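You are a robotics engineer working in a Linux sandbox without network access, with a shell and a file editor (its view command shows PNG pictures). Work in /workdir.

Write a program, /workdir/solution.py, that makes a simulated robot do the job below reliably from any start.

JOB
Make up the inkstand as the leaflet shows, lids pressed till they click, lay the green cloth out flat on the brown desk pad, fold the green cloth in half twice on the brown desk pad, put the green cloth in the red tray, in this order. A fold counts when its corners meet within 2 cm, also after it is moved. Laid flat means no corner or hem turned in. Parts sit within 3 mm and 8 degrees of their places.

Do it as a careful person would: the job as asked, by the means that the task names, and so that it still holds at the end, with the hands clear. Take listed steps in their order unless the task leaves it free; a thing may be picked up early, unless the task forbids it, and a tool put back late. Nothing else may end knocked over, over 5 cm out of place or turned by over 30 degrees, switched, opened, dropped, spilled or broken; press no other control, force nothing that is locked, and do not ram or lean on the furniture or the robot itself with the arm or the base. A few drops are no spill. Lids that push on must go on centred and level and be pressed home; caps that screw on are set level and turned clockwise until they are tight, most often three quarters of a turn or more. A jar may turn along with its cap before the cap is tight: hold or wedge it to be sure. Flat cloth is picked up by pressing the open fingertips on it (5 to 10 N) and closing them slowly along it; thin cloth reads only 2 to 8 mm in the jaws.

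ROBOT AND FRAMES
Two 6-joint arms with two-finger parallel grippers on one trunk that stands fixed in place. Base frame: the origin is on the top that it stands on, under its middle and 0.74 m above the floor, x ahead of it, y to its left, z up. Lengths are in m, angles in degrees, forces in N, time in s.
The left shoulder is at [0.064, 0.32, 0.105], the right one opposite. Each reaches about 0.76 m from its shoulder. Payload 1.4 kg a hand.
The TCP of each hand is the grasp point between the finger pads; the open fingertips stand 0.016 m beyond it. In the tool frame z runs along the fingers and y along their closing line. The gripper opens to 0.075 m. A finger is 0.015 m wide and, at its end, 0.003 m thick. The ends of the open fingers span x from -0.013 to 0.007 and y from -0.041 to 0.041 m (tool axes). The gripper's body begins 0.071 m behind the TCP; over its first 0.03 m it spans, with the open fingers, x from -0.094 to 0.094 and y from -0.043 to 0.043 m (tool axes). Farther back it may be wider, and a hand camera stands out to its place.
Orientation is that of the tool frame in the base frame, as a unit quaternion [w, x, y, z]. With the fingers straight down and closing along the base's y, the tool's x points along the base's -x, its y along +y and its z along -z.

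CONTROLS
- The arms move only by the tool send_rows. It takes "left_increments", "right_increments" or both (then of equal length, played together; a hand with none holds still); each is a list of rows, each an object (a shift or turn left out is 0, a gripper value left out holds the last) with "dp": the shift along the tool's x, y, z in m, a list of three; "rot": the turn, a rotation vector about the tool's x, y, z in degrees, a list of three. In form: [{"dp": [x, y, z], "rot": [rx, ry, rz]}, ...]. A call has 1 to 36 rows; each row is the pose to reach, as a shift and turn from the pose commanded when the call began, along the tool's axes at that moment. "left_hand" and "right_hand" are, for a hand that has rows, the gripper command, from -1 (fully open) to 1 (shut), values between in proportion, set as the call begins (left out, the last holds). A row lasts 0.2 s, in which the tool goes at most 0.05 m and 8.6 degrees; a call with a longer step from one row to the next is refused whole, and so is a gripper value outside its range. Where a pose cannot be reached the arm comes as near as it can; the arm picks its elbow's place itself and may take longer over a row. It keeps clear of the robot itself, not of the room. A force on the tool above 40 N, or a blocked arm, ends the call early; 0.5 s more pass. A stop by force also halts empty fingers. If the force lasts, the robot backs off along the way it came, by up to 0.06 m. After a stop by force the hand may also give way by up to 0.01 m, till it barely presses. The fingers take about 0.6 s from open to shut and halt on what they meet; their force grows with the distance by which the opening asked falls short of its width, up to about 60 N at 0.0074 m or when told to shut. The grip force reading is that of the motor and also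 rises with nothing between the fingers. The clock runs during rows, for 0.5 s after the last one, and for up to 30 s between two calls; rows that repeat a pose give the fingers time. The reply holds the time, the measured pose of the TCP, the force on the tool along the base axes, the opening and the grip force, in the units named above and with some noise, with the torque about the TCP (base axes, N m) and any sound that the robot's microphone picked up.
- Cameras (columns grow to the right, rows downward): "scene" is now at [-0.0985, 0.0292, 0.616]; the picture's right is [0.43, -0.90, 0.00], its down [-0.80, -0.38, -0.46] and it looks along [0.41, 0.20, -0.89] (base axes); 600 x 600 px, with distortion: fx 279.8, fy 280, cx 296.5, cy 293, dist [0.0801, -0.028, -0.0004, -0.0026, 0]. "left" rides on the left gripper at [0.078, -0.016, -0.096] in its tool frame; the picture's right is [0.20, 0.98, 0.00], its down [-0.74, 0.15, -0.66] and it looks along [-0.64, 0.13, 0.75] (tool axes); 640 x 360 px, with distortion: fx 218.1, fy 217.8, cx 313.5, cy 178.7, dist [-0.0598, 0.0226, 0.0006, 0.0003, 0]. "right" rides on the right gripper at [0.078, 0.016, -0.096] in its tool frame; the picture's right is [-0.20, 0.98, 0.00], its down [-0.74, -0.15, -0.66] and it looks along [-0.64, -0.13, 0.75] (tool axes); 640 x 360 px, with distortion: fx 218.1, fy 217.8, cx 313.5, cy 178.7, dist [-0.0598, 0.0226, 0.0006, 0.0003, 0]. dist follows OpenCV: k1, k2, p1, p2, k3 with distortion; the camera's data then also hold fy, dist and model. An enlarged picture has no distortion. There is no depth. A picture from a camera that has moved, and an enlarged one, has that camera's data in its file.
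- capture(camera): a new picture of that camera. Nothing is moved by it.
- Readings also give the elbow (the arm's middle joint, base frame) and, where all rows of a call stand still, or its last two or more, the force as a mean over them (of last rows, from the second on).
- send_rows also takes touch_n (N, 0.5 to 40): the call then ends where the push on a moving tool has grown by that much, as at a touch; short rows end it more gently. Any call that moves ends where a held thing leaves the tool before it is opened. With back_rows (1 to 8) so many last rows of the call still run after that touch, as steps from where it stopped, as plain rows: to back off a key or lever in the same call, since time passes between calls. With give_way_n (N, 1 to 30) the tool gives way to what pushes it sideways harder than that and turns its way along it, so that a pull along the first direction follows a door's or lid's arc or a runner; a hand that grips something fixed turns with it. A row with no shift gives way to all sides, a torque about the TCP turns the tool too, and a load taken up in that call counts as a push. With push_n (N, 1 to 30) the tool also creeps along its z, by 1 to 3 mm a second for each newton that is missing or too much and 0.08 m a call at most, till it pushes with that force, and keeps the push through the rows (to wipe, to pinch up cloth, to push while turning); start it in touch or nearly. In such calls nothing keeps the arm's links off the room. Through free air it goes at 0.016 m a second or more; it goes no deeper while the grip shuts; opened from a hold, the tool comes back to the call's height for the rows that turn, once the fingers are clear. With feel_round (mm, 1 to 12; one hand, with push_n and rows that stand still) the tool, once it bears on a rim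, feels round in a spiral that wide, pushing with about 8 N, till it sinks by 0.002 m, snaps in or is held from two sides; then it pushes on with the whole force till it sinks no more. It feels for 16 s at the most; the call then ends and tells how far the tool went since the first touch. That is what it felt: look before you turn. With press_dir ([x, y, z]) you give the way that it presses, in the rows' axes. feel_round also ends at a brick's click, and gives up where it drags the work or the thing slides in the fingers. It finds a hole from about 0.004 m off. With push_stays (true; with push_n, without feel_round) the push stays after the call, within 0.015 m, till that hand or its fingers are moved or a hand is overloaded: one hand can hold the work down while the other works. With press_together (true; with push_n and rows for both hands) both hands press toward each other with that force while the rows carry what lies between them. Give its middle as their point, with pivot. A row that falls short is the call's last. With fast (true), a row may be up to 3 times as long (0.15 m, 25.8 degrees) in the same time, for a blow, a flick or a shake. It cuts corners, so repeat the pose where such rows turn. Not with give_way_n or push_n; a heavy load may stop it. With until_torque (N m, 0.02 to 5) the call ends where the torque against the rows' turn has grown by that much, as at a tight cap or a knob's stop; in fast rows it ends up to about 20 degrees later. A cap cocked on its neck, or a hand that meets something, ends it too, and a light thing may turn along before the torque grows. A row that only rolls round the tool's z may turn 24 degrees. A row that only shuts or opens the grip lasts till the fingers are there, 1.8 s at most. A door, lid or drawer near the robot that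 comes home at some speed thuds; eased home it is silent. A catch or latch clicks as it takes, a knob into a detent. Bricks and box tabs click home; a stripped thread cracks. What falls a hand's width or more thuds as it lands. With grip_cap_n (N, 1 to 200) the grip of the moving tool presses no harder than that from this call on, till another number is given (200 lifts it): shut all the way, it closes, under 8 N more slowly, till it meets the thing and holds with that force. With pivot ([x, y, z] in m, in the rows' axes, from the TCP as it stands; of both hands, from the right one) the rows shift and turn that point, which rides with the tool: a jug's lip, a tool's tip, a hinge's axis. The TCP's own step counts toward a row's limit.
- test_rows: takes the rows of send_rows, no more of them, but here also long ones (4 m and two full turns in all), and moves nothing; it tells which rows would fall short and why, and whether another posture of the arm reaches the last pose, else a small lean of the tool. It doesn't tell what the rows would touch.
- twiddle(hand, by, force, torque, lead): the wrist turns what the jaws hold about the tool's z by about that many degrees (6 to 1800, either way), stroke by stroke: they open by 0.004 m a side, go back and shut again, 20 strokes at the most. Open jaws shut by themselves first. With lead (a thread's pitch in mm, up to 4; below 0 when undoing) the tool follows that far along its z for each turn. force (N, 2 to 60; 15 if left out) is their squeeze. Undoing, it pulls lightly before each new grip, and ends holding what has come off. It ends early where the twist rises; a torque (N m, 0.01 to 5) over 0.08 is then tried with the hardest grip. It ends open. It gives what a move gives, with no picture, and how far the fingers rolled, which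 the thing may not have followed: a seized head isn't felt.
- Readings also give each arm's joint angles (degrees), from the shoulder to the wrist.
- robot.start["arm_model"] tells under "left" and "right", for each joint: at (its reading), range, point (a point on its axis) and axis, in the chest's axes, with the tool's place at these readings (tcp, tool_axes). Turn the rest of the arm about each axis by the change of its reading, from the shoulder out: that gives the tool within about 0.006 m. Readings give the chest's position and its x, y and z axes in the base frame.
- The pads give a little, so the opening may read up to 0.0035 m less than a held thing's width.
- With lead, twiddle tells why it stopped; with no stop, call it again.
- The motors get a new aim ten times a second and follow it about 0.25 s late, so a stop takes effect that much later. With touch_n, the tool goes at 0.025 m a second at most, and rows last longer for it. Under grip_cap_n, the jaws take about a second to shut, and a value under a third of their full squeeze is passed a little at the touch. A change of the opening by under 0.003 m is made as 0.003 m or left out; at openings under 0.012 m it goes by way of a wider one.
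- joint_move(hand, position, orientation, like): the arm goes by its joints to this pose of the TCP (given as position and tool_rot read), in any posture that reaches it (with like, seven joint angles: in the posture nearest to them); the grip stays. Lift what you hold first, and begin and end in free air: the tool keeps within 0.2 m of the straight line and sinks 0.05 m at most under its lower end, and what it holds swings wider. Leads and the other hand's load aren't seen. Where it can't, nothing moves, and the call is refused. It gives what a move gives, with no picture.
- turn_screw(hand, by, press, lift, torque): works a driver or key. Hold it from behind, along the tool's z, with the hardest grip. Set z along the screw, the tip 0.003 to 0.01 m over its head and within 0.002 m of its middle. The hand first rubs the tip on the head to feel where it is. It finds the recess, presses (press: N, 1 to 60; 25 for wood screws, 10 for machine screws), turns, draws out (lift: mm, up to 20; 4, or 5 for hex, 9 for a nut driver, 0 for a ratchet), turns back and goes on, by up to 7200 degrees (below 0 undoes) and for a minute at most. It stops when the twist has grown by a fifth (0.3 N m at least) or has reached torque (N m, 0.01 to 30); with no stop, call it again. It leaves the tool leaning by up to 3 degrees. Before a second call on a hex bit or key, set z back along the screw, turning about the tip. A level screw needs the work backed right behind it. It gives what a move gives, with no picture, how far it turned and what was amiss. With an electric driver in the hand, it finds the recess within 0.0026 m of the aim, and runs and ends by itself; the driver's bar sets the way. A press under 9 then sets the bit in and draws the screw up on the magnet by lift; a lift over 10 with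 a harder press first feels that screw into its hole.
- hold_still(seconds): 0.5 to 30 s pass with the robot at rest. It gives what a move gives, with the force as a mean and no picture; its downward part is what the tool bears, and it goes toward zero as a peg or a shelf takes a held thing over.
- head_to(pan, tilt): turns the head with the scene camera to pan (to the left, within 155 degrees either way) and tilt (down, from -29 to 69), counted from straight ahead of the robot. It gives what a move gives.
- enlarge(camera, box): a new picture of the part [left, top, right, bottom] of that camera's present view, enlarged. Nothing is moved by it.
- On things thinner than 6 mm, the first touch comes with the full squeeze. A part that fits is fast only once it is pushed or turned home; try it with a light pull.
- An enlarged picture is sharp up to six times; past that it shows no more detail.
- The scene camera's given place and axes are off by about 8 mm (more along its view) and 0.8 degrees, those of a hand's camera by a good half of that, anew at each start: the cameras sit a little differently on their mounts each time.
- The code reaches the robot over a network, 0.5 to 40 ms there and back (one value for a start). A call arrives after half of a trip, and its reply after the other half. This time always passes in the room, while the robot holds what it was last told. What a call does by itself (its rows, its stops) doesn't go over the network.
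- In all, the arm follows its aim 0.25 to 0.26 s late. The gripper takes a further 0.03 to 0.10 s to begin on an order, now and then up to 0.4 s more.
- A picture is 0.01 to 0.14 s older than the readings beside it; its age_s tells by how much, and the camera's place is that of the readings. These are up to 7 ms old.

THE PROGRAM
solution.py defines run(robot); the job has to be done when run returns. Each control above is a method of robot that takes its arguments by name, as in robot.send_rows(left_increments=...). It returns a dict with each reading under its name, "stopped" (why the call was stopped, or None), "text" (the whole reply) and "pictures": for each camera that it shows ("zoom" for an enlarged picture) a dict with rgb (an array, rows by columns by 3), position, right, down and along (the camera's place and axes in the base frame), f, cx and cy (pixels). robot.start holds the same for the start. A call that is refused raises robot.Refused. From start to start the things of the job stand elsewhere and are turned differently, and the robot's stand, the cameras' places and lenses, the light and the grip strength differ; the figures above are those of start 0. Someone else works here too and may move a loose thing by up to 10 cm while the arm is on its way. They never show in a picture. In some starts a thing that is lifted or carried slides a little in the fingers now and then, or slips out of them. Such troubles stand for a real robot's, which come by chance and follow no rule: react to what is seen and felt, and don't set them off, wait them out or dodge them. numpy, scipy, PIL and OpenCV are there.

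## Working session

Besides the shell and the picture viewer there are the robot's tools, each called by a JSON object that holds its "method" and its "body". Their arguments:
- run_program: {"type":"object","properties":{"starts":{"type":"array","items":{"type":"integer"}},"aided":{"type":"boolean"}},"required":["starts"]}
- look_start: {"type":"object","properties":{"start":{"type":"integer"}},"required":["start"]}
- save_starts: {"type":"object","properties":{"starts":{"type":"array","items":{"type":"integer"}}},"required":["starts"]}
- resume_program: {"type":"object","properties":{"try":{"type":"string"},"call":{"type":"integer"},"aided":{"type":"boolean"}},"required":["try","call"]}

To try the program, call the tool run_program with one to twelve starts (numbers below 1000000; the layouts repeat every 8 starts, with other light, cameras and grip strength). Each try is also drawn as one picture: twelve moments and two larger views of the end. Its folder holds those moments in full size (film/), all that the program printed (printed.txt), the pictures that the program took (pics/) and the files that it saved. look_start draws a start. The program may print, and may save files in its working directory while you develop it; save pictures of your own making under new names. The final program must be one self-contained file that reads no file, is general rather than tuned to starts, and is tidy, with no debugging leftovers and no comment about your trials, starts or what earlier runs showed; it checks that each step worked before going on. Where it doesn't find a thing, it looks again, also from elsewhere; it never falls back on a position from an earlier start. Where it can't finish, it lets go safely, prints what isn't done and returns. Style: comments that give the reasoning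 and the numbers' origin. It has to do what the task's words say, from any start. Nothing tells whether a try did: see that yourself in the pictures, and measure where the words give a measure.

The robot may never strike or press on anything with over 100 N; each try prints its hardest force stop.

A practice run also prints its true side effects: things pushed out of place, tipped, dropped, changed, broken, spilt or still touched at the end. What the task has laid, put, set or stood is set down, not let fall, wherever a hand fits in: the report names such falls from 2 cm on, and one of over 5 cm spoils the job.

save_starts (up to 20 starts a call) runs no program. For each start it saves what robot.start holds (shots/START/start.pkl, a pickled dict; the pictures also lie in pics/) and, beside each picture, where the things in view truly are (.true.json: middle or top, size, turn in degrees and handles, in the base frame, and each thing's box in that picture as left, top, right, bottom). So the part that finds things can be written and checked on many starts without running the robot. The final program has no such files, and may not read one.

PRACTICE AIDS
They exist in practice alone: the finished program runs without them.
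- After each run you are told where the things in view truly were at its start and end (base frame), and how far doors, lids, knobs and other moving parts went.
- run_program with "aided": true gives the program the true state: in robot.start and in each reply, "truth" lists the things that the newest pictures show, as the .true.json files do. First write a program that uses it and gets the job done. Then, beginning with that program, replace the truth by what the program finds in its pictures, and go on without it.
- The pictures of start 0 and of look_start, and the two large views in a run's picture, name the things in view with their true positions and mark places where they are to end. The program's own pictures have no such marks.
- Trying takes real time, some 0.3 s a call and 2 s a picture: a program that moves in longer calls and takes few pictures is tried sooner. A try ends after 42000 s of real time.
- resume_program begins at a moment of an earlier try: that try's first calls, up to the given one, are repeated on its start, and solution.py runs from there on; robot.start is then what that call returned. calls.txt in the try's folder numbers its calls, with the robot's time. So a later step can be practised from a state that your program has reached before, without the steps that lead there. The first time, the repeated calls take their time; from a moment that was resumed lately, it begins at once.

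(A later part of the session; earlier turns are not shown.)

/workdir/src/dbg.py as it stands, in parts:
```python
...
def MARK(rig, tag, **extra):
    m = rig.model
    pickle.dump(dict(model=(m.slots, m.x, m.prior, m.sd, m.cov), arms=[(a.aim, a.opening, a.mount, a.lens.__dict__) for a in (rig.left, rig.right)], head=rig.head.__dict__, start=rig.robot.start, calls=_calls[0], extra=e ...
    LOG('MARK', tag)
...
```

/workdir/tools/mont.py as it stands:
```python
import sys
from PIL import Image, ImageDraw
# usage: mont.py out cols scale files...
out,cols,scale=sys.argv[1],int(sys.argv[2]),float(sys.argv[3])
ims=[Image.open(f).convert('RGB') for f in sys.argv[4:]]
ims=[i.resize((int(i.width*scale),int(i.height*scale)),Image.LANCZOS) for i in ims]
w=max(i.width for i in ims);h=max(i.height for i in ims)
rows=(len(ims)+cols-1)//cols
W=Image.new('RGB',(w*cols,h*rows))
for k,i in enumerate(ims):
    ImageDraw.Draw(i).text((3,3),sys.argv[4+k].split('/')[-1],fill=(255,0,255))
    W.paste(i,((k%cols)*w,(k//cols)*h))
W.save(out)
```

```bash
cd /workdir; cat > tools/g.sh <<'E'
#!/bin/bash
# logs of the last run: g.sh [tail] [exclude]
n=$(ls -d /workdir/runs/* | sort | tail -1 | xargs basename | cut -c1-3)
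for d in /workdir/runs/${3:-$n}_*; do echo == $(basename $d); grep -vE "fit [0-9]|MARK|${2:-xxxx}" $d/log.txt | cut -c1-${W:-200} | tail -${1:-40}; done
E
chmod +x tools/g.sh; tools/g.sh 45
```

```text
== 066_start0
[8 8s] tray [ 0.228 -0.136 -1.   ] 0.8447810411453247 [0.235, -0.137, 0.011]
[50 62s] tray [ 0.232 -0.136 -1.   ] 0.8467879891395569 [0.235, -0.137, 0.011]
[50 62s] pad [ 0.2018  0.214  -0.4354] 0.4482620409250207
[52 62s] CLOTH 14 p area 0.17 [[0.276, 0.157, 0.006], [0.256, 0.236, 0.001], [0.128, 0.3, 0.001], [0.152, 0.144, 0.001]] 0.18 0.092 {}
[52 62s] oblong off [-173. -145. -169. -222.] blunt [16.  5. 15. 13.] ragged 16 skew 8.8 [0.1968 0.2255]
[52 62s] option [0.1382 0.1509] [0.2789 0.1654] 0.04000000000000001 0.09 9.671176982037256
[52 62s] option [0.2789 0.1654] [0.1531 0.2869] 0.0 0.36 20.598146229279333
[52 62s] option [0.1531 0.2869] [0.1382 0.1509] 0.04000000000000001 0.0 7.9876564635061875
[52 62s] stance right [0.1553 0.1711] cost 0.00 yaw 140 pitch 0
[54 69s]    >> send_rows ['right hand out of reach, approached as far as the arm can: row 4 (row 4: the arm would meet the other arm; short by 0.015 m and 4.0 degrees)']
[54 69s] TROUBLE a pose was out of reach
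[59 76s] CLOTH 15 p area 0.17 [[0.276, 0.157, 0.006], [0.256, 0.236, 0.001], [0.131, 0.302, 0.001], [0.152, 0.144, 0.001]] 0.18 0.081 {}
[59 76s] oblong off [-172. -148. -175. -211.] blunt [19.  4. 12. 20.] ragged 20 skew 9.1 [0.1975 0.2246]
[59 76s] option [0.1354 0.1526] [0.2823 0.161 ] 0.04000000000000001 0.09 8.84570465319937
[59 76s] option [0.2823 0.161 ] [0.1523 0.2859] 0.0 0.36 20.113660920571093
[59 76s] option [0.1523 0.2859] [0.1354 0.1526] 0.04000000000000001 0.010000000000000002 8.420562784734175
[59 76s] stance right [0.1541 0.1714] cost 0.01 yaw 135 pitch 6
[61 83s]    >> send_rows ['right hand out of reach, approached as far as the arm can: row 4 (row 4: the arm would meet the other arm; short by 0.008 m and 2.0 degrees)']
[61 83s] TROUBLE a pose was out of reach
[66 90s] CLOTH 16 p area 0.18 [[0.276, 0.156, 0.006], [0.256, 0.236, 0.001], [0.131, 0.303, 0.001], [0.152, 0.142, 0.001]] 0.19 0.075 {}
[66 90s] oblong off [-171. -146. -170. -214.] blunt [18.  4. 16. 12.] ragged 15 skew 10.6 [0.1952 0.2245]
[66 90s] option [0.1365 0.1506] [0.279 0.166] 0.04000000000000001 0.09 9.940479678890885
[66 90s] option [0.279 0.166] [0.1241 0.2642] 0.0 0.16000000000000003 15.720789843779759
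[66 90s] option [0.1241 0.2642] [0.1365 0.1506] 3.1819698606677185 0.0 10.129160672204607
[66 90s] stance right [0.2579 0.182 ] cost 0.09 yaw 53 pitch 18
[78 107s] pinched 0.0027
[79 110s] stance left [0.1546 0.1699] cost 0.04 yaw -43 pitch -12
[82 116s]    >> send_rows ["left hand out of reach, approached as far as the arm can: row 3 (row 3: the arm would meet the robot's body; short by 0.0 m and 0.0 degrees)"]
[82 116s] TROUBLE a pose was out of reach
[90 134s] CLOTH 19 p area 0.27 [[0.247, 0.16, 0.002], [0.304, 0.153, 0.001], [0.122, 0.301, 0.001], [0.136, 0.119, 0.009]] 0.25 0.064 {}
[90 134s] oblong off [-132. -145. -197. -115.] blunt [10.  4.  1. 10.] ragged 22 skew 6.0 [0.2166 0.2078]
[90 134s] option [0.1419 0.1238] [0.2179 0.1231] 0.0 0.0 10.901909480096286
[90 134s] option [0.2179 0.1231] [0.3044 0.1527] 0.0 0.09 13.508604938236644
[90 134s] option [0.3044 0.1527] [0.3107 0.2259] 0.0 0.25 50.689886766019725
[90 134s] option [0.3107 0.2259] [0.1239 0.2973] 0.0 0.36 14.605870938418658
[90 134s] option [0.1239 0.2973] [0.1419 0.1238] 4.7948801917256265 0.0 10.145395185408347
[90 134s] TROUBLE the hands cannot get at the cloth
[92 137s] FAILED Trouble('the cloth does not come to lie flat') [('main', 2096), ('spread_out', 1944)]
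== 066_start2
[8 8s] tray [  0.276  -0.116 -21.   ] 0.8436532020568848 [0.275, -0.128, 0.011]
[50 64s] tray [  0.276  -0.124 -21.   ] 0.8422762155532837 [0.275, -0.128, 0.011]
[50 64s] pad [0.2027 0.2193 0.1557] 0.4492228114080228
[52 64s] CLOTH 14 p area 0.18 [[0.276, 0.157, 0.006], [0.256, 0.236, 0.001], [0.128, 0.3, 0.001], [0.152, 0.144, 0.001]] 0.18 0.092 {}
[52 64s] oblong off [-166. -157. -217. -178.] blunt [ 1.  4.  3. 10.] ragged 19 skew 9.3 [0.2039 0.2234]
[52 64s] option [0.1388 0.1562] [0.2847 0.1654] 0.010000000000000002 0.09 8.713933128199411
[52 64s] option [0.2847 0.1654] [0.1319 0.3002] 0.0 0.36 15.832394321503543
[52 64s] option [0.1319 0.3002] [0.1388 0.1562] 3.681617498055375 0.010000000000000002 7.788716275912988
[52 64s] TROUBLE the hands cannot get at the cloth
[56 67s] CLOTH 15 p area 0.17 [[0.276, 0.157, 0.006], [0.256, 0.236, 0.001], [0.128, 0.3, 0.001], [0.152, 0.144, 0.001]] 0.18 0.092 {}
[56 67s] oblong off [-167. -156. -213. -182.] blunt [ 1.  3.  3. 11.] ragged 18 skew 9.4 [0.2033 0.2244]
[56 67s] option [0.1393 0.1558] [0.2849 0.1668] 0.010000000000000002 0.09 8.7623024753736
[56 67s] option [0.2849 0.1668] [0.132  0.3003] 0.0 0.36 15.785067043200499
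[56 67s] option [0.132  0.3003] [0.1393 0.1558] 3.6704756661337212 0.010000000000000002 7.746334016420489
[56 67s] TROUBLE the hands cannot get at the cloth
[60 70s] CLOTH 16 p area 0.17 [[0.276, 0.157, 0.006], [0.256, 0.236, 0.001], [0.128, 0.3, 0.001], [0.152, 0.144, 0.001]] 0.18 0.092 {}
[60 70s] oblong off [-167. -156. -215. -181.] blunt [ 0.  4.  3. 11.] ragged 18 skew 9.3 [0.2037 0.2239]
[60 70s] option [0.1383 0.1567] [0.2844 0.166 ] 0.017119148921141962 0.09 8.777384086704577
[60 70s] option [0.2844 0.166 ] [0.1315 0.2999] 0.0 0.36 15.711807463902591
[60 70s] option [0.1315 0.2999] [0.1383 0.1567] 3.782888938699987 0.010000000000000002 7.746348248075616
[60 70s] TROUBLE the hands cannot get at the cloth
[64 73s] CLOTH 17 p area 0.17 [[0.276, 0.157, 0.006], [0.256, 0.236, 0.001], [0.128, 0.3, 0.001], [0.152, 0.144, 0.001]] 0.18 0.092 {}
[64 73s] oblong off [-166. -156. -213. -182.] blunt [ 0.  4.  3. 12.] ragged 17 skew 8.7 [0.2034 0.2244]
[64 73s] option [0.137  0.1573] [0.2848 0.1677] 0.04000000000000001 0.09 8.944332855334684
[64 73s] option [0.2848 0.1677] [0.1314 0.299 ] 0.0 0.25 15.459289563153622
[64 73s] option [0.1314 0.299 ] [0.137  0.1573] 3.7560602671987056 0.010000000000000002 7.6842760923734055
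[64 73s] TROUBLE the hands cannot get at the cloth
[66 76s] FAILED Trouble('the cloth does not come to lie flat') [('main', 2096), ('spread_out', 1944)]
== 066_start5
[8 7s] tray [ 0.268 -0.144 -7.   ] 0.8397276401519775 [0.273, -0.152, 0.011]
[50 63s] tray [ 0.272 -0.148 -7.   ] 0.8249015212059021 [0.273, -0.152, 0.011]
[50 63s] pad [ 0.1993  0.2188 -0.0404] 0.4457847644593966
[52 63s] CLOTH 14 p area 0.17 [[0.276, 0.157, 0.006], [0.256, 0.236, 0.001], [0.128, 0.3, 0.001], [0.152, 0.144, 0.001]] 0.18 0.092 {}
[52 63s] oblong off [-172. -146. -170. -220.] blunt [17.  5. 14. 14.] ragged 17 skew 8.5 [0.1937 0.2302]
[52 63s] option [0.135 0.156] [0.2756 0.17  ] 0.04000000000000001 0.09 9.777045409627345
[52 63s] option [0.2756 0.17  ] [0.156  0.2926] 0.0 0.36 21.52017089227758
[52 63s] option [0.156  0.2926] [0.135 0.156] 0.0 0.010000000000000002 8.26089915165964
[52 63s] stance right [0.1526 0.1759] cost 0.01 yaw 139 pitch 6
[54 70s]    >> send_rows ['right hand out of reach, approached as far as the arm can: row 4 (row 4: the arm would meet the other arm; short by 0.008 m and 2.0 degrees)']
[54 70s] TROUBLE a pose was out of reach
[59 78s] CLOTH 15 p area 0.18 [[0.276, 0.157, 0.006], [0.256, 0.236, 0.001], [0.127, 0.302, 0.001], [0.151, 0.142, 0.001]] 0.19 0.078 {}
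[59 78s] oblong off [-162. -153. -193. -195.] blunt [ 1.  4.  8. 19.] ragged 17 skew 10.3 [0.1954 0.2275]
[59 78s] option [0.1355 0.1537] [0.2763 0.171 ] 0.010000000000000002 0.09 9.995345441478273
[59 78s] option [0.2763 0.171 ] [0.126  0.3013] 0.0 0.48999999999999994 15.549389187807378
[59 78s] option [0.126  0.3013] [0.1355 0.1537] 4.422509012003673 0.010000000000000002 9.020061590598996
[59 78s] TROUBLE the hands cannot get at the cloth
[63 80s] CLOTH 16 p area 0.18 [[0.276, 0.157, 0.006], [0.256, 0.236, 0.001], [0.127, 0.302, 0.001], [0.151, 0.142, 0.001]] 0.19 0.078 {}
[63 80s] oblong off [-164. -154. -192. -195.] blunt [ 1.  4.  8. 19.] ragged 17 skew 10.1 [0.1955 0.2278]
[63 80s] option [0.1333 0.1557] [0.2761 0.1707] 0.04000000000000001 0.09 10.019942812238725
[63 80s] option [0.2761 0.1707] [0.1253 0.2998] 0.0 0.48999999999999994 15.758432484918114
[63 80s] option [0.1253 0.2998] [0.1333 0.1557] 4.6386467157402 0.010000000000000002 9.560222681082294
[63 80s] TROUBLE the hands cannot get at the cloth
[67 83s] CLOTH 17 p area 0.18 [[0.276, 0.157, 0.006], [0.256, 0.236, 0.001], [0.127, 0.302, 0.001], [0.151, 0.142, 0.001]] 0.19 0.078 {}
[67 83s] oblong off [-163. -153. -193. -195.] blunt [ 0.  4.  8. 19.] ragged 17 skew 10.1 [0.1955 0.2276]
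[67 83s] option [0.1353 0.1539] [0.2762 0.171 ] 0.010000000000000002 0.09 9.9678826568005
[67 83s] option [0.2762 0.171 ] [0.1257 0.3003] 0.0 0.48999999999999994 15.560215733354827
[67 83s] option [0.1257 0.3003] [0.1353 0.1539] 4.5156411217312185 0.010000000000000002 9.146521342772283
[67 83s] TROUBLE the hands cannot get at the cloth
[69 86s] FAILED Trouble('the cloth does not come to lie flat') [('main', 2096), ('spread_out', 1944)]
== 066_start6
[79 104s]    tauten 0.170 -0.3
[80 106s]    tauten 0.185 1.2
[81 107s]    tauten 0.200 -1.1
[82 108s]    tauten 0.215 2.4
[83 109s]    tauten 0.230 4.0
[84 110s]    tauten 0.245 3.6
[85 112s]    tauten 0.260 6.4
[86 112s] CLOTH taut [[0.404, 0.11, 0.182], [0.39, 0.341, 0.223], [0.324, 0.253, 0.27], [0.403, 0.074, 0.313]] 0.21 0.372 {}
[94 133s] CLOTH 20 p area 0.43 [[0.326, 0.106, 0.001], [0.277, 0.307, 0.001], [0.105, 0.255, 0.001], [0.179, 0.067, 0.001]] 0.42 0.049 {}
[94 133s] oblong off [ -73. -153.  -33. -136.] blunt [23.  1.  1. 30.] ragged 42 skew -13.8 [0.2304 0.2218]
[94 133s] option [0.1748 0.0685] [0.3217 0.1081] 0.0 0.04000000000000001 11.858747465327301
[94 133s] option [0.3217 0.1081] [0.2955 0.3588] 0.0 45.783777036906535 89.0075794019531
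[94 133s] option [0.2955 0.3588] [0.2106 0.3648] 0.0 17.94996325478407 28.50711083052592
[94 133s] option [0.2106 0.3648] [0.1024 0.2562] 0.04000000000000001 0.16000000000000003 6.882518401859221
[94 133s] option [0.1024 0.2562] [0.1748 0.0685] 8.707153825550598 0.0 14.516610876138573
[94 133s] stance right [0.1289 0.2545] cost 0.16 yaw 86 pitch 24
[96 140s]    >> send_rows ['right hand out of reach, approached as far as the arm can: row 5 (row 5: the arm would meet the other arm; short by 0.011 m and 7.0 degrees)', 'the left upper arm leant on 
[96 140s] TROUBLE a pose was out of reach
[97 141s]    >> send_rows ['the left upper arm leant on something, up to 16 N']
[98 146s]    >> send_rows ['the left upper arm leant on something, up to 16 N']
[102 149s] CLOTH 21 p area 0.43 [[0.326, 0.106, 0.001], [0.277, 0.307, 0.001], [0.105, 0.255, 0.001], [0.179, 0.067, 0.001]] 0.42 0.049 {}
[102 149s] oblong off [ -76. -153.  -30. -136.] blunt [23.  2.  2. 32.] ragged 42 skew -13.7 [0.2303 0.2226]
[102 149s] option [0.1752 0.0683] [0.3217 0.1083] 0.0 0.04000000000000001 11.874661446796875
[102 149s] option [0.3217 0.1083] [0.2958 0.3589] 0.0 45.74200908708594 89.00236270222483
[102 149s] option [0.2958 0.3589] [0.2109 0.3649] 0.0 18.254184238866305 28.768839206301354
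[102 149s] option [0.2109 0.3649] [0.1026 0.2565] 0.04000000000000001 0.16000000000000003 6.892315475755723
[102 149s] option [0.1026 0.2565] [0.1752 0.0683] 8.755848149149685 0.0 14.548984175148615
[102 149s] stance right [0.129  0.2546] cost 0.16 yaw 86 pitch 24
[104 156s]    >> send_rows ['right hand out of reach, approached as far as the arm can: row 5 (row 5: the arm would meet the other arm; short by 0.009 m and 7.0 degrees)', 'the left upper arm leant on
[104 156s] TROUBLE a pose was out of reach
[105 157s]    >> send_rows ['the left upper arm leant on something, up to 17 N']
[106 162s]    >> send_rows ['the left upper arm leant on something, up to 16 N']
[110 164s] CLOTH 22 p area 0.43 [[0.326, 0.106, 0.001], [0.277, 0.307, 0.001], [0.105, 0.255, 0.001], [0.179, 0.067, 0.001]] 0.42 0.049 {}
[110 164s] oblong off [ -76. -153.  -31. -134.] blunt [25.  3.  1. 32.] ragged 41 skew -13.5 [0.23   0.2223]
[110 164s] option [0.1749 0.0684] [0.3215 0.108 ] 0.0 0.04000000000000001 11.835128131627688
[110 164s] option [0.3215 0.108 ] [0.2962 0.3589] 0.0 45.20313920182435 88.52930663046821
[110 164s] option [0.2962 0.3589] [0.2114 0.365 ] 0.0 18.732851366992872 29.242139547587623
[110 164s] option [0.2114 0.365 ] [0.1027 0.2568] 0.04000000000000001 0.16000000000000003 6.929650002946111
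[110 164s] option [0.1027 0.2568] [0.1749 0.0684] 8.817012441679513 0.0 14.61137486957747
[110 164s] stance right [0.1291 0.2547] cost 0.16 yaw 85 pitch 24
[112 172s]    >> send_rows ['right hand out of reach, approached as far as the arm can: row 5 (row 5: the arm would meet the other arm; short by 0.01 m and 7.0 degrees)', 'the left upper arm leant on 
[112 172s] TROUBLE a pose was out of reach
[113 173s]    >> send_rows ['the left upper arm leant on something, up to 17 N']
[114 178s]    >> send_rows ['the left upper arm leant on something, up to 16 N']
[115 179s] FAILED Trouble('the cloth does not come to lie flat') [('main', 2096), ('spread_out', 1944)]
```

```bash
cd /workdir && sed -n 78,84p runs/066_start0/calls.txt; grep -m3 "leant" runs/066_start6/log.txt; python3 tools/mont.py pics/m.png 4 1 runs/066_start0/d01[4-9]*.jpg runs/066_start6/d01[5-9]*.jpg runs/066_start6/d020*.jpg
```

```text
78 107.2 s enlarge
79 109.8 s send_rows
80 113.2 s send_rows
81 115.4 s send_rows
82 116.5 s send_rows
83 117.8 s send_rows
84 122.0 s send_rows
[96 140s]    >> send_rows ['right hand out of reach, approached as far as the arm can: row 5 (row 5: the arm would meet the other arm; short by 0.011 m and 7.0 degrees)', 'the left upper arm leant on something, up to 16 N']
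[97 141s]    >> send_rows ['the left upper arm leant on something, up to 16 N']
[98 146s]    >> send_rows ['the left upper arm leant on something, up to 16 N']
```

View /workdir/pics/m.png

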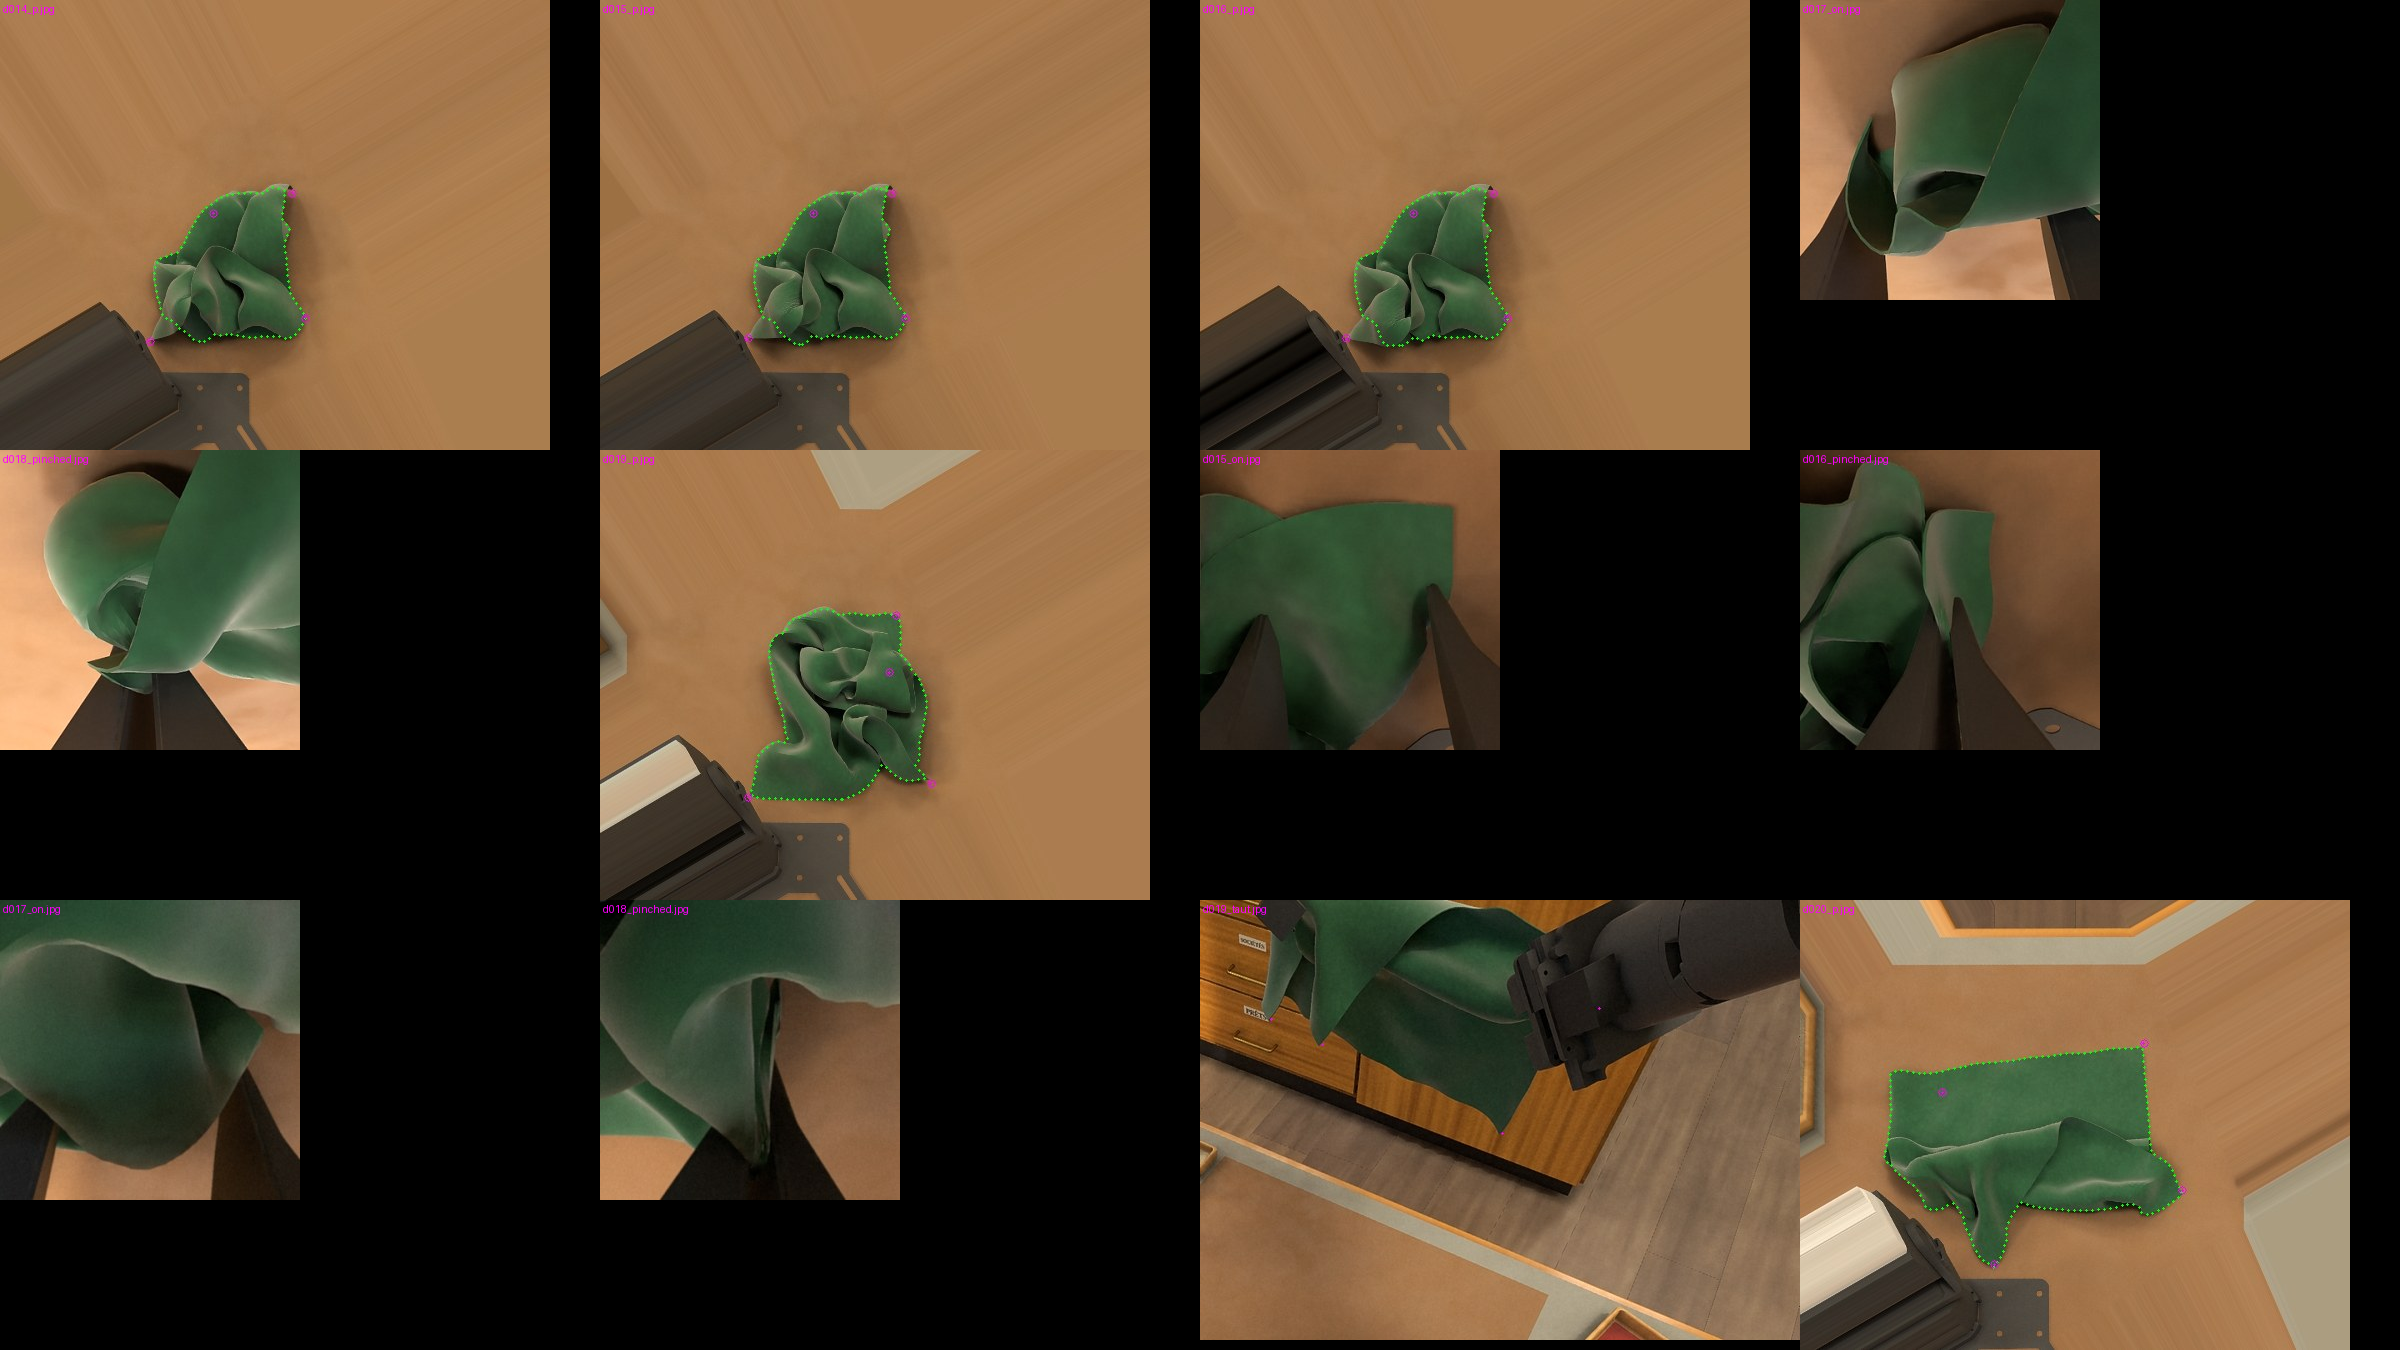

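```bash
cd /workdir && for s in 0 1 2 3 4 5 6 7; do grep -A3 -m1 "pinch right" runs/042_start$s/log.txt | cut -c1-170 | grep -E "pinch right|kite" | head -2; done; ls runs/065_start5/pics 2>/dev/null | head -3; ls runs/066_start0/pics | wc -l; python3 tools/mont.py pics/m.png 4 0.6 runs/066_start0/d00[2-9]*.jpg runs/066_start0/d01[0-3]*.jpg
```

```text
[55 82s] pinch right [0.2582 0.1776] yaw 47 pitch 20 width 0.0036
[59 92s] CLOTH 15 kite area 0.31 [[0.308, -0.159, 0.084], [0.319, -0.154, 0.006], [0.296, 0.095, 0.001], [0.298, -0.128, 0.006]] 0.27 0.13 {}
[54 82s] pinch right [0.2624 0.1749] yaw 47 pitch 20 width 0.0018
[58 92s] CLOTH 15 kite area 0.33 [[0.293, -0.172, 0.085], [0.329, -0.066, 0.007], [0.218, 0.084, 0.002], [0.227, -0.096, 0.006]] 0.27 0.123 {}
[58 88s] pinch right [0.2519 0.1764] yaw 42 pitch 15 width 0.0036
[62 98s] CLOTH 15 kite area 0.31 [[0.295, -0.182, 0.093], [0.263, -0.162, 0.018], [0.253, 0.007, 0.025], [0.218, -0.195, 0.006]] 0.19 0.153 {}
[54 81s] pinch right [0.2714 0.1746] yaw 43 pitch 20 width 0.0018
[58 91s] CLOTH 15 kite area 0.30 [[0.286, -0.154, 0.092], [0.337, -0.054, 0.009], [0.316, 0.125, 0.001], [0.277, -0.065, 0.006]] 0.28 0.127 {}
[56 84s] pinch right [0.2652 0.1582] yaw 47 pitch 10 width 0.0
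[55 84s] pinch right [0.2543 0.1766] yaw 48 pitch 20 width 0.0022
[59 94s] CLOTH 15 kite area 0.37 [[0.292, -0.172, 0.006], [0.277, -0.101, 0.006], [0.387, 0.05, 0.001], [0.301, 0.037, 0.001]] 0.26 0.105 {}
[55 84s] pinch right [0.2604 0.1749] yaw 44 pitch 20 width 0.0019
[59 94s] CLOTH 15 kite area 0.33 [[0.299, -0.154, 0.089], [0.352, -0.049, 0.017], [0.291, 0.155, 0.001], [0.303, -0.076, 0.006]] 0.32 0.119 {}
[55 83s] pinch right [0.2591 0.1658] yaw 44 pitch 20 width 0.0029
[59 94s] CLOTH 15 kite area 0.25 [[0.309, -0.137, 0.08], [0.309, -0.069, 0.014], [0.276, 0.045, 0.001], [0.294, -0.099, 0.006]] 0.22 0.126 {}
74
```

View /workdir/pics/m.png

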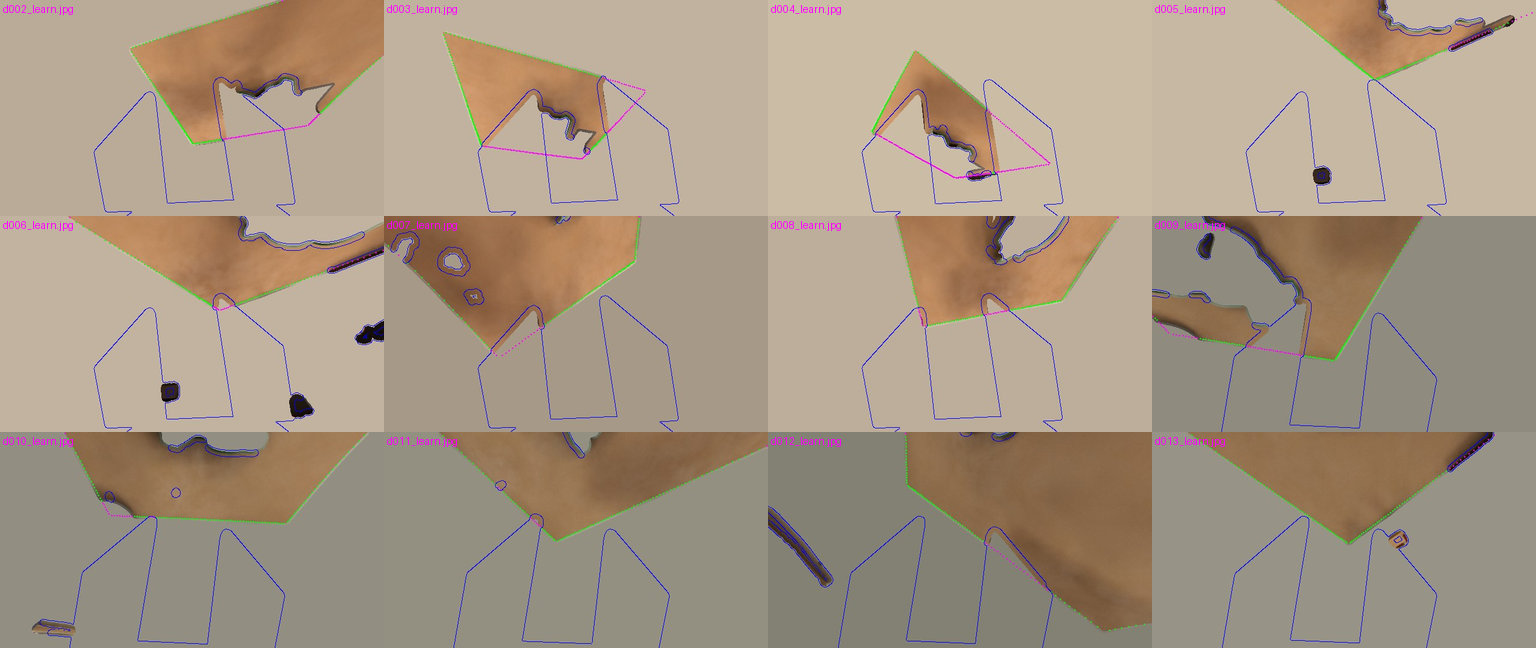

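```bash
cd /workdir && wc -l src/* tools/* && cat src/p_fold.py
```

```text
   228 src/a_geo.py
   274 src/b_see.py
   346 src/c_rig.py
   198 src/d_cal.py
    99 src/dbg.py
     8 src/exp.py
    25 src/exp_cal.txt
     8 src/exp_cloth.txt
    14 src/exp_fold2.txt
    16 src/exp_ink.txt
    17 src/exp_release.txt
    27 src/exp_scoop.txt
    25 src/exp_sfold.txt
    26 src/exp_trial.txt
   119 src/f_ink.py
   323 src/g_ink.py
   134 src/m_cloth.py
   210 src/n_cloth.py
   271 src/old_n_cloth.txt
    17 src/old_x_tmp.txt
   161 src/p_fold.py
     2 tools/b.sh
    45 tools/ba.py
    52 tools/base_geo.py
  1827 tools/basefits.pkl
    37 tools/common.py
     6 tools/d.sh
    27 tools/ds.py
     5 tools/dsl.py
     4 tools/g.sh
    22 tools/kin0.py
     2 tools/l.sh
     5 tools/last.sh
    22 tools/lib.py
    13 tools/mont.py
    23 tools/replay.py
    37 tools/shape.py
     8 tools/t.py
    30 tools/tips.py
    37 tools/truecam.py
  4750 total


# ------------------------------------------- spreading, folding and stowing

HALF = CLOTH_SIDE / 2


def inspect(rig):
    step_aside(rig)
    return PATCH(rig, 'p')


def lane(rig):
    """The y along which the spread cloth keeps clear of the things on either side of the pad."""
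    return rig.model['pad'][1] - 0.015


def pad_front(rig):
    return rig.model['pad'][0] + PAD_SIDE / 2


def take_far_edge(rig, width, y):
    """Slide the cloth until its far edge juts over the desk's, and scoop up both ends of that edge."""
    for _ in range(4):
        patch = inspect(rig)
        ends = patch.far_edge(width)
        LOG('ends', None if ends is None else ends.ravel())
        if ends is None:
            raise Trouble('the cloth shows no straight edge')
        if ends[:, 0].min() > rig.brink + 0.005:
            break
        way = heading(ends[1] - ends[0])
        spots = ends + np.outer([1, -1], toward(way)) * 0.022 + 0.05 * toward(way + 90)
        slide(rig, spots, ends.mean(0), [rig.brink + 0.022, y], 90 - way)
    else:
        raise Trouble('the cloth does not slide')
    across = CLOTH_PLAN.xy[patch.mask & (np.abs(CLOTH_PLAN.xy[..., 0] - rig.brink + 0.005) < 0.003), 1]
    scoop(rig, {rig.right: across.min(), rig.left: across.max()})
    return length(rig.left.spot - rig.right.spot)


def tauten(rig, place, least, most):
    """Lift the cloth and draw the hands apart until it pulls; returns the span at which it is just taut."""
    left, right = rig.left, rig.right
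    middle, turned = (left.spot + right.spot) / 2, wrap(heading(left.spot - right.spot) - 90)
    carry_between(rig, [(*middle[:2], 0.12, length(left.spot - right.spot), turned), (*place, least, 0)])
    for span in np.arange(least, most, 0.015):
        carry_between(rig, [(*place, span, 0)])
        pull = (right.force[1] - left.force[1]) / 2
        LOG('   tauten %.3f %.1f' % (span, pull))
        check_hold((left, right))
        if pull > 4:
            return span - pull / 400
    return span


def pull_open(rig, patch):
    """Pinch two neighbouring corners, hang the cloth over the desk's edge and drag it in, which smooths its far half."""
    lobes, options = patch.lobes(), []
    for i, j in zip(lobes, np.roll(lobes, -1)):
        left, right = stance_on(rig.left, patch, i), stance_on(rig.right, patch, j)
        turned = wrap(heading(left.spot - right.spot) - 90)
        options.append((left.cost + right.cost + patch.angles(0.03)[[i, j]].sum() / 30 + (turned / 70) ** 4, left, right))
        LOG('option', patch.rim[i], patch.rim[j], left.cost, right.cost, options[-1][0])
    _, left, right = min(options, key=lambda option: option[0])
    if max(left.cost, right.cost) > 2.5:
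        raise Trouble('the hands cannot get at the cloth')
    pinch(right)
    shift(rig, {rig.right: at(0.03 * unit(right.spot - left.spot), 0.02)}, beside=left.posture)
    pinch(left)
    span = tauten(rig, (rig.brink - 0.06, lane(rig), 0.32), 0.17, 0.30); SEE(rig, 'taut')
    way = [(0.035, 0.28), (0.04, 0.12), (-0.04, 0.04), (-0.19, 0.04), (-0.23, 0.10), (-0.25, 0.02)]
    carry_between(rig, [(rig.brink + x, lane(rig), z, span, 0) for x, z in way])
    let_go(rig, (rig.right, rig.left))


def hang_out(rig):
    """Lift the cloth by its far corners until the near ones fall open, and lay it down outward."""
    span, y = take_far_edge(rig, CLOTH_SIDE, lane(rig)), lane(rig)
    near = FOOT['left'][0] + 0.15  # no nearer can the left hand be held that high
    carry_between(rig, [(x, y, z, span, 0) for x, z in [(rig.brink - 0.02, 0.15), (near + 0.1, 0.335), (near, 0.335)]])
    rig.robot.hold_still(seconds=1.5); SEE(rig, 'hang', HB - [0.15, 0, 0])
    far = near + CLOTH_SIDE - 0.025
    carry_between(rig, [(x, y, z, span, 0) for x, z in [(near, 0.30), (near + 0.07, 0.265), (far, 0.03), (far, 0.006)]], step=0.015)
    check_hold((rig.right, rig.left))
    slip_out(rig)
    slide(rig, np.array([[near + 0.10, y - 0.12], [near + 0.10, y + 0.12]]), [far + 0.012, y], [pad_front(rig), y], 0)


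def is_oblong(patch, along_x, along_y, slack):
    """Whether the outline has four straight sides of these lengths that run out into its corners."""
    q = patch.quadrangle()
    off = length(q - np.roll(q, -1, 0)) - [along_y, along_x] * 2
    blunt, ragged = cdist(q, patch.rim).min(1), patch.off_sides(q).min(0).max()
    LOG('oblong off', (off * 1000).round(), 'blunt', (blunt * 1000).round(), 'ragged %.0f' % (ragged * 1000), 'skew %.1f' % wrap(heading(q[0] + q[3] - q[1] - q[2]) - heading(q[2] + q[3] - q[0] - q[1]) - 90), q.mean(0))
    return np.abs(off).max() < 1.5 * slack and max(blunt.max(), ragged) < slack


def spread_out(rig):
    for _ in range(4):
        patch = inspect(rig); MARK(rig, 'spread%d' % _calls[0])
        try:
            if is_oblong(patch, CLOTH_SIDE, CLOTH_SIDE, 0.009):
                return patch
            if patch.far_edge(CLOTH_SIDE) is None:
                pull_open(rig, patch)
            else:
                hang_out(rig)
        except Trouble as trouble:
            LOG('TROUBLE', trouble)
            put_down(rig)
    raise Trouble('the cloth does not come to lie flat')


def fold(rig, width, y):
    """Fold the cloth, which reaches 0.31 m along x, in half.

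    Hung over the desk's edge and dragged in, its free half comes to lie smooth; the held edge is then
    brought out again to where the free one is seen, so the fingers let go just as they took hold.
    """
    span, front = take_far_edge(rig, width, y), pad_front(rig) - 0.01
    middle = (rig.left.spot + rig.right.spot) / 2
    held = PATCH(rig, 'held', z=middle[2])
    lead = np.mean([held.rim[np.abs(held.rim[:, 1] - middle[1] - k * (span / 2 - 0.02)) < 0.008, 0].max() for k in (1, -1)]) - middle[0]
    LOG('lead', lead, middle)
    way = [(rig.brink, 0.05), (rig.brink - 0.03, 0.20), (rig.brink + 0.012, 0.31), (rig.brink + 0.03, 0.29), (rig.brink + 0.02, 0.25)]
    carry_between(rig, [(x, y, z, span, 0) for x, z in way])
    carry_between(rig, [(front - back, y, z, span, 0) for back, z in [(0.058, 0.25), (0.14, 0.16), (0.11, 0.06)]], step=0.015)
    check_hold((rig.right, rig.left))
    ends = PATCH(rig, 'half').far_edge(width)
    LOG('half', None if ends is None else ends.ravel())
    if ends is None:
        raise Trouble('the lower half does not lie smooth')
    turned = heading(ends[1] - ends[0]) - 90
    goal = ends.mean(0) - (lead + 0.003) * toward(turned)
    carry_between(rig, [(*(goal - back * toward(turned)), z, span, turned) for back, z in [(0.03, 0.018), (0, 0.008)]], step=0.01)
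    rig.look(); CLOTH('down')
    slip_out(rig)
    patch = inspect(rig)
    is_oblong(patch, HALF, width, 0.012)
    return patch


def turn_strip(rig, patch):
    """Give the folded cloth a quarter turn on the pad."""
    q = patch.quadrangle()
    middle, way = q.mean(0), heading(q[0] + q[3] - q[1] - q[2])
    spots = middle + np.outer([-0.11, 0.11], toward(way))
    slide(rig, spots, middle, [rig.brink - 0.18, lane(rig) - 0.03], 180 - way)


def stow(rig, y):
    """Carry the folded cloth to the tray by its open edge, so that its corners stay clamped together."""
    span = take_far_edge(rig, HALF, y)
    carry_between(rig, [(rig.brink - 0.04, y, 0.19, span, 0)])
    tray = find_tray(rig)
    way = [(-0.085, 0.19), (-0.085, 0.145), (-0.03, 0.11), (0.06, 0.018)]
    carry_between(rig, [(*placed([x, 0, z], tray), span, tray[2]) for x, z in way], step=0.015)
    check_hold((rig.right, rig.left))
    slip_out(rig)
    return inspect(rig)
```

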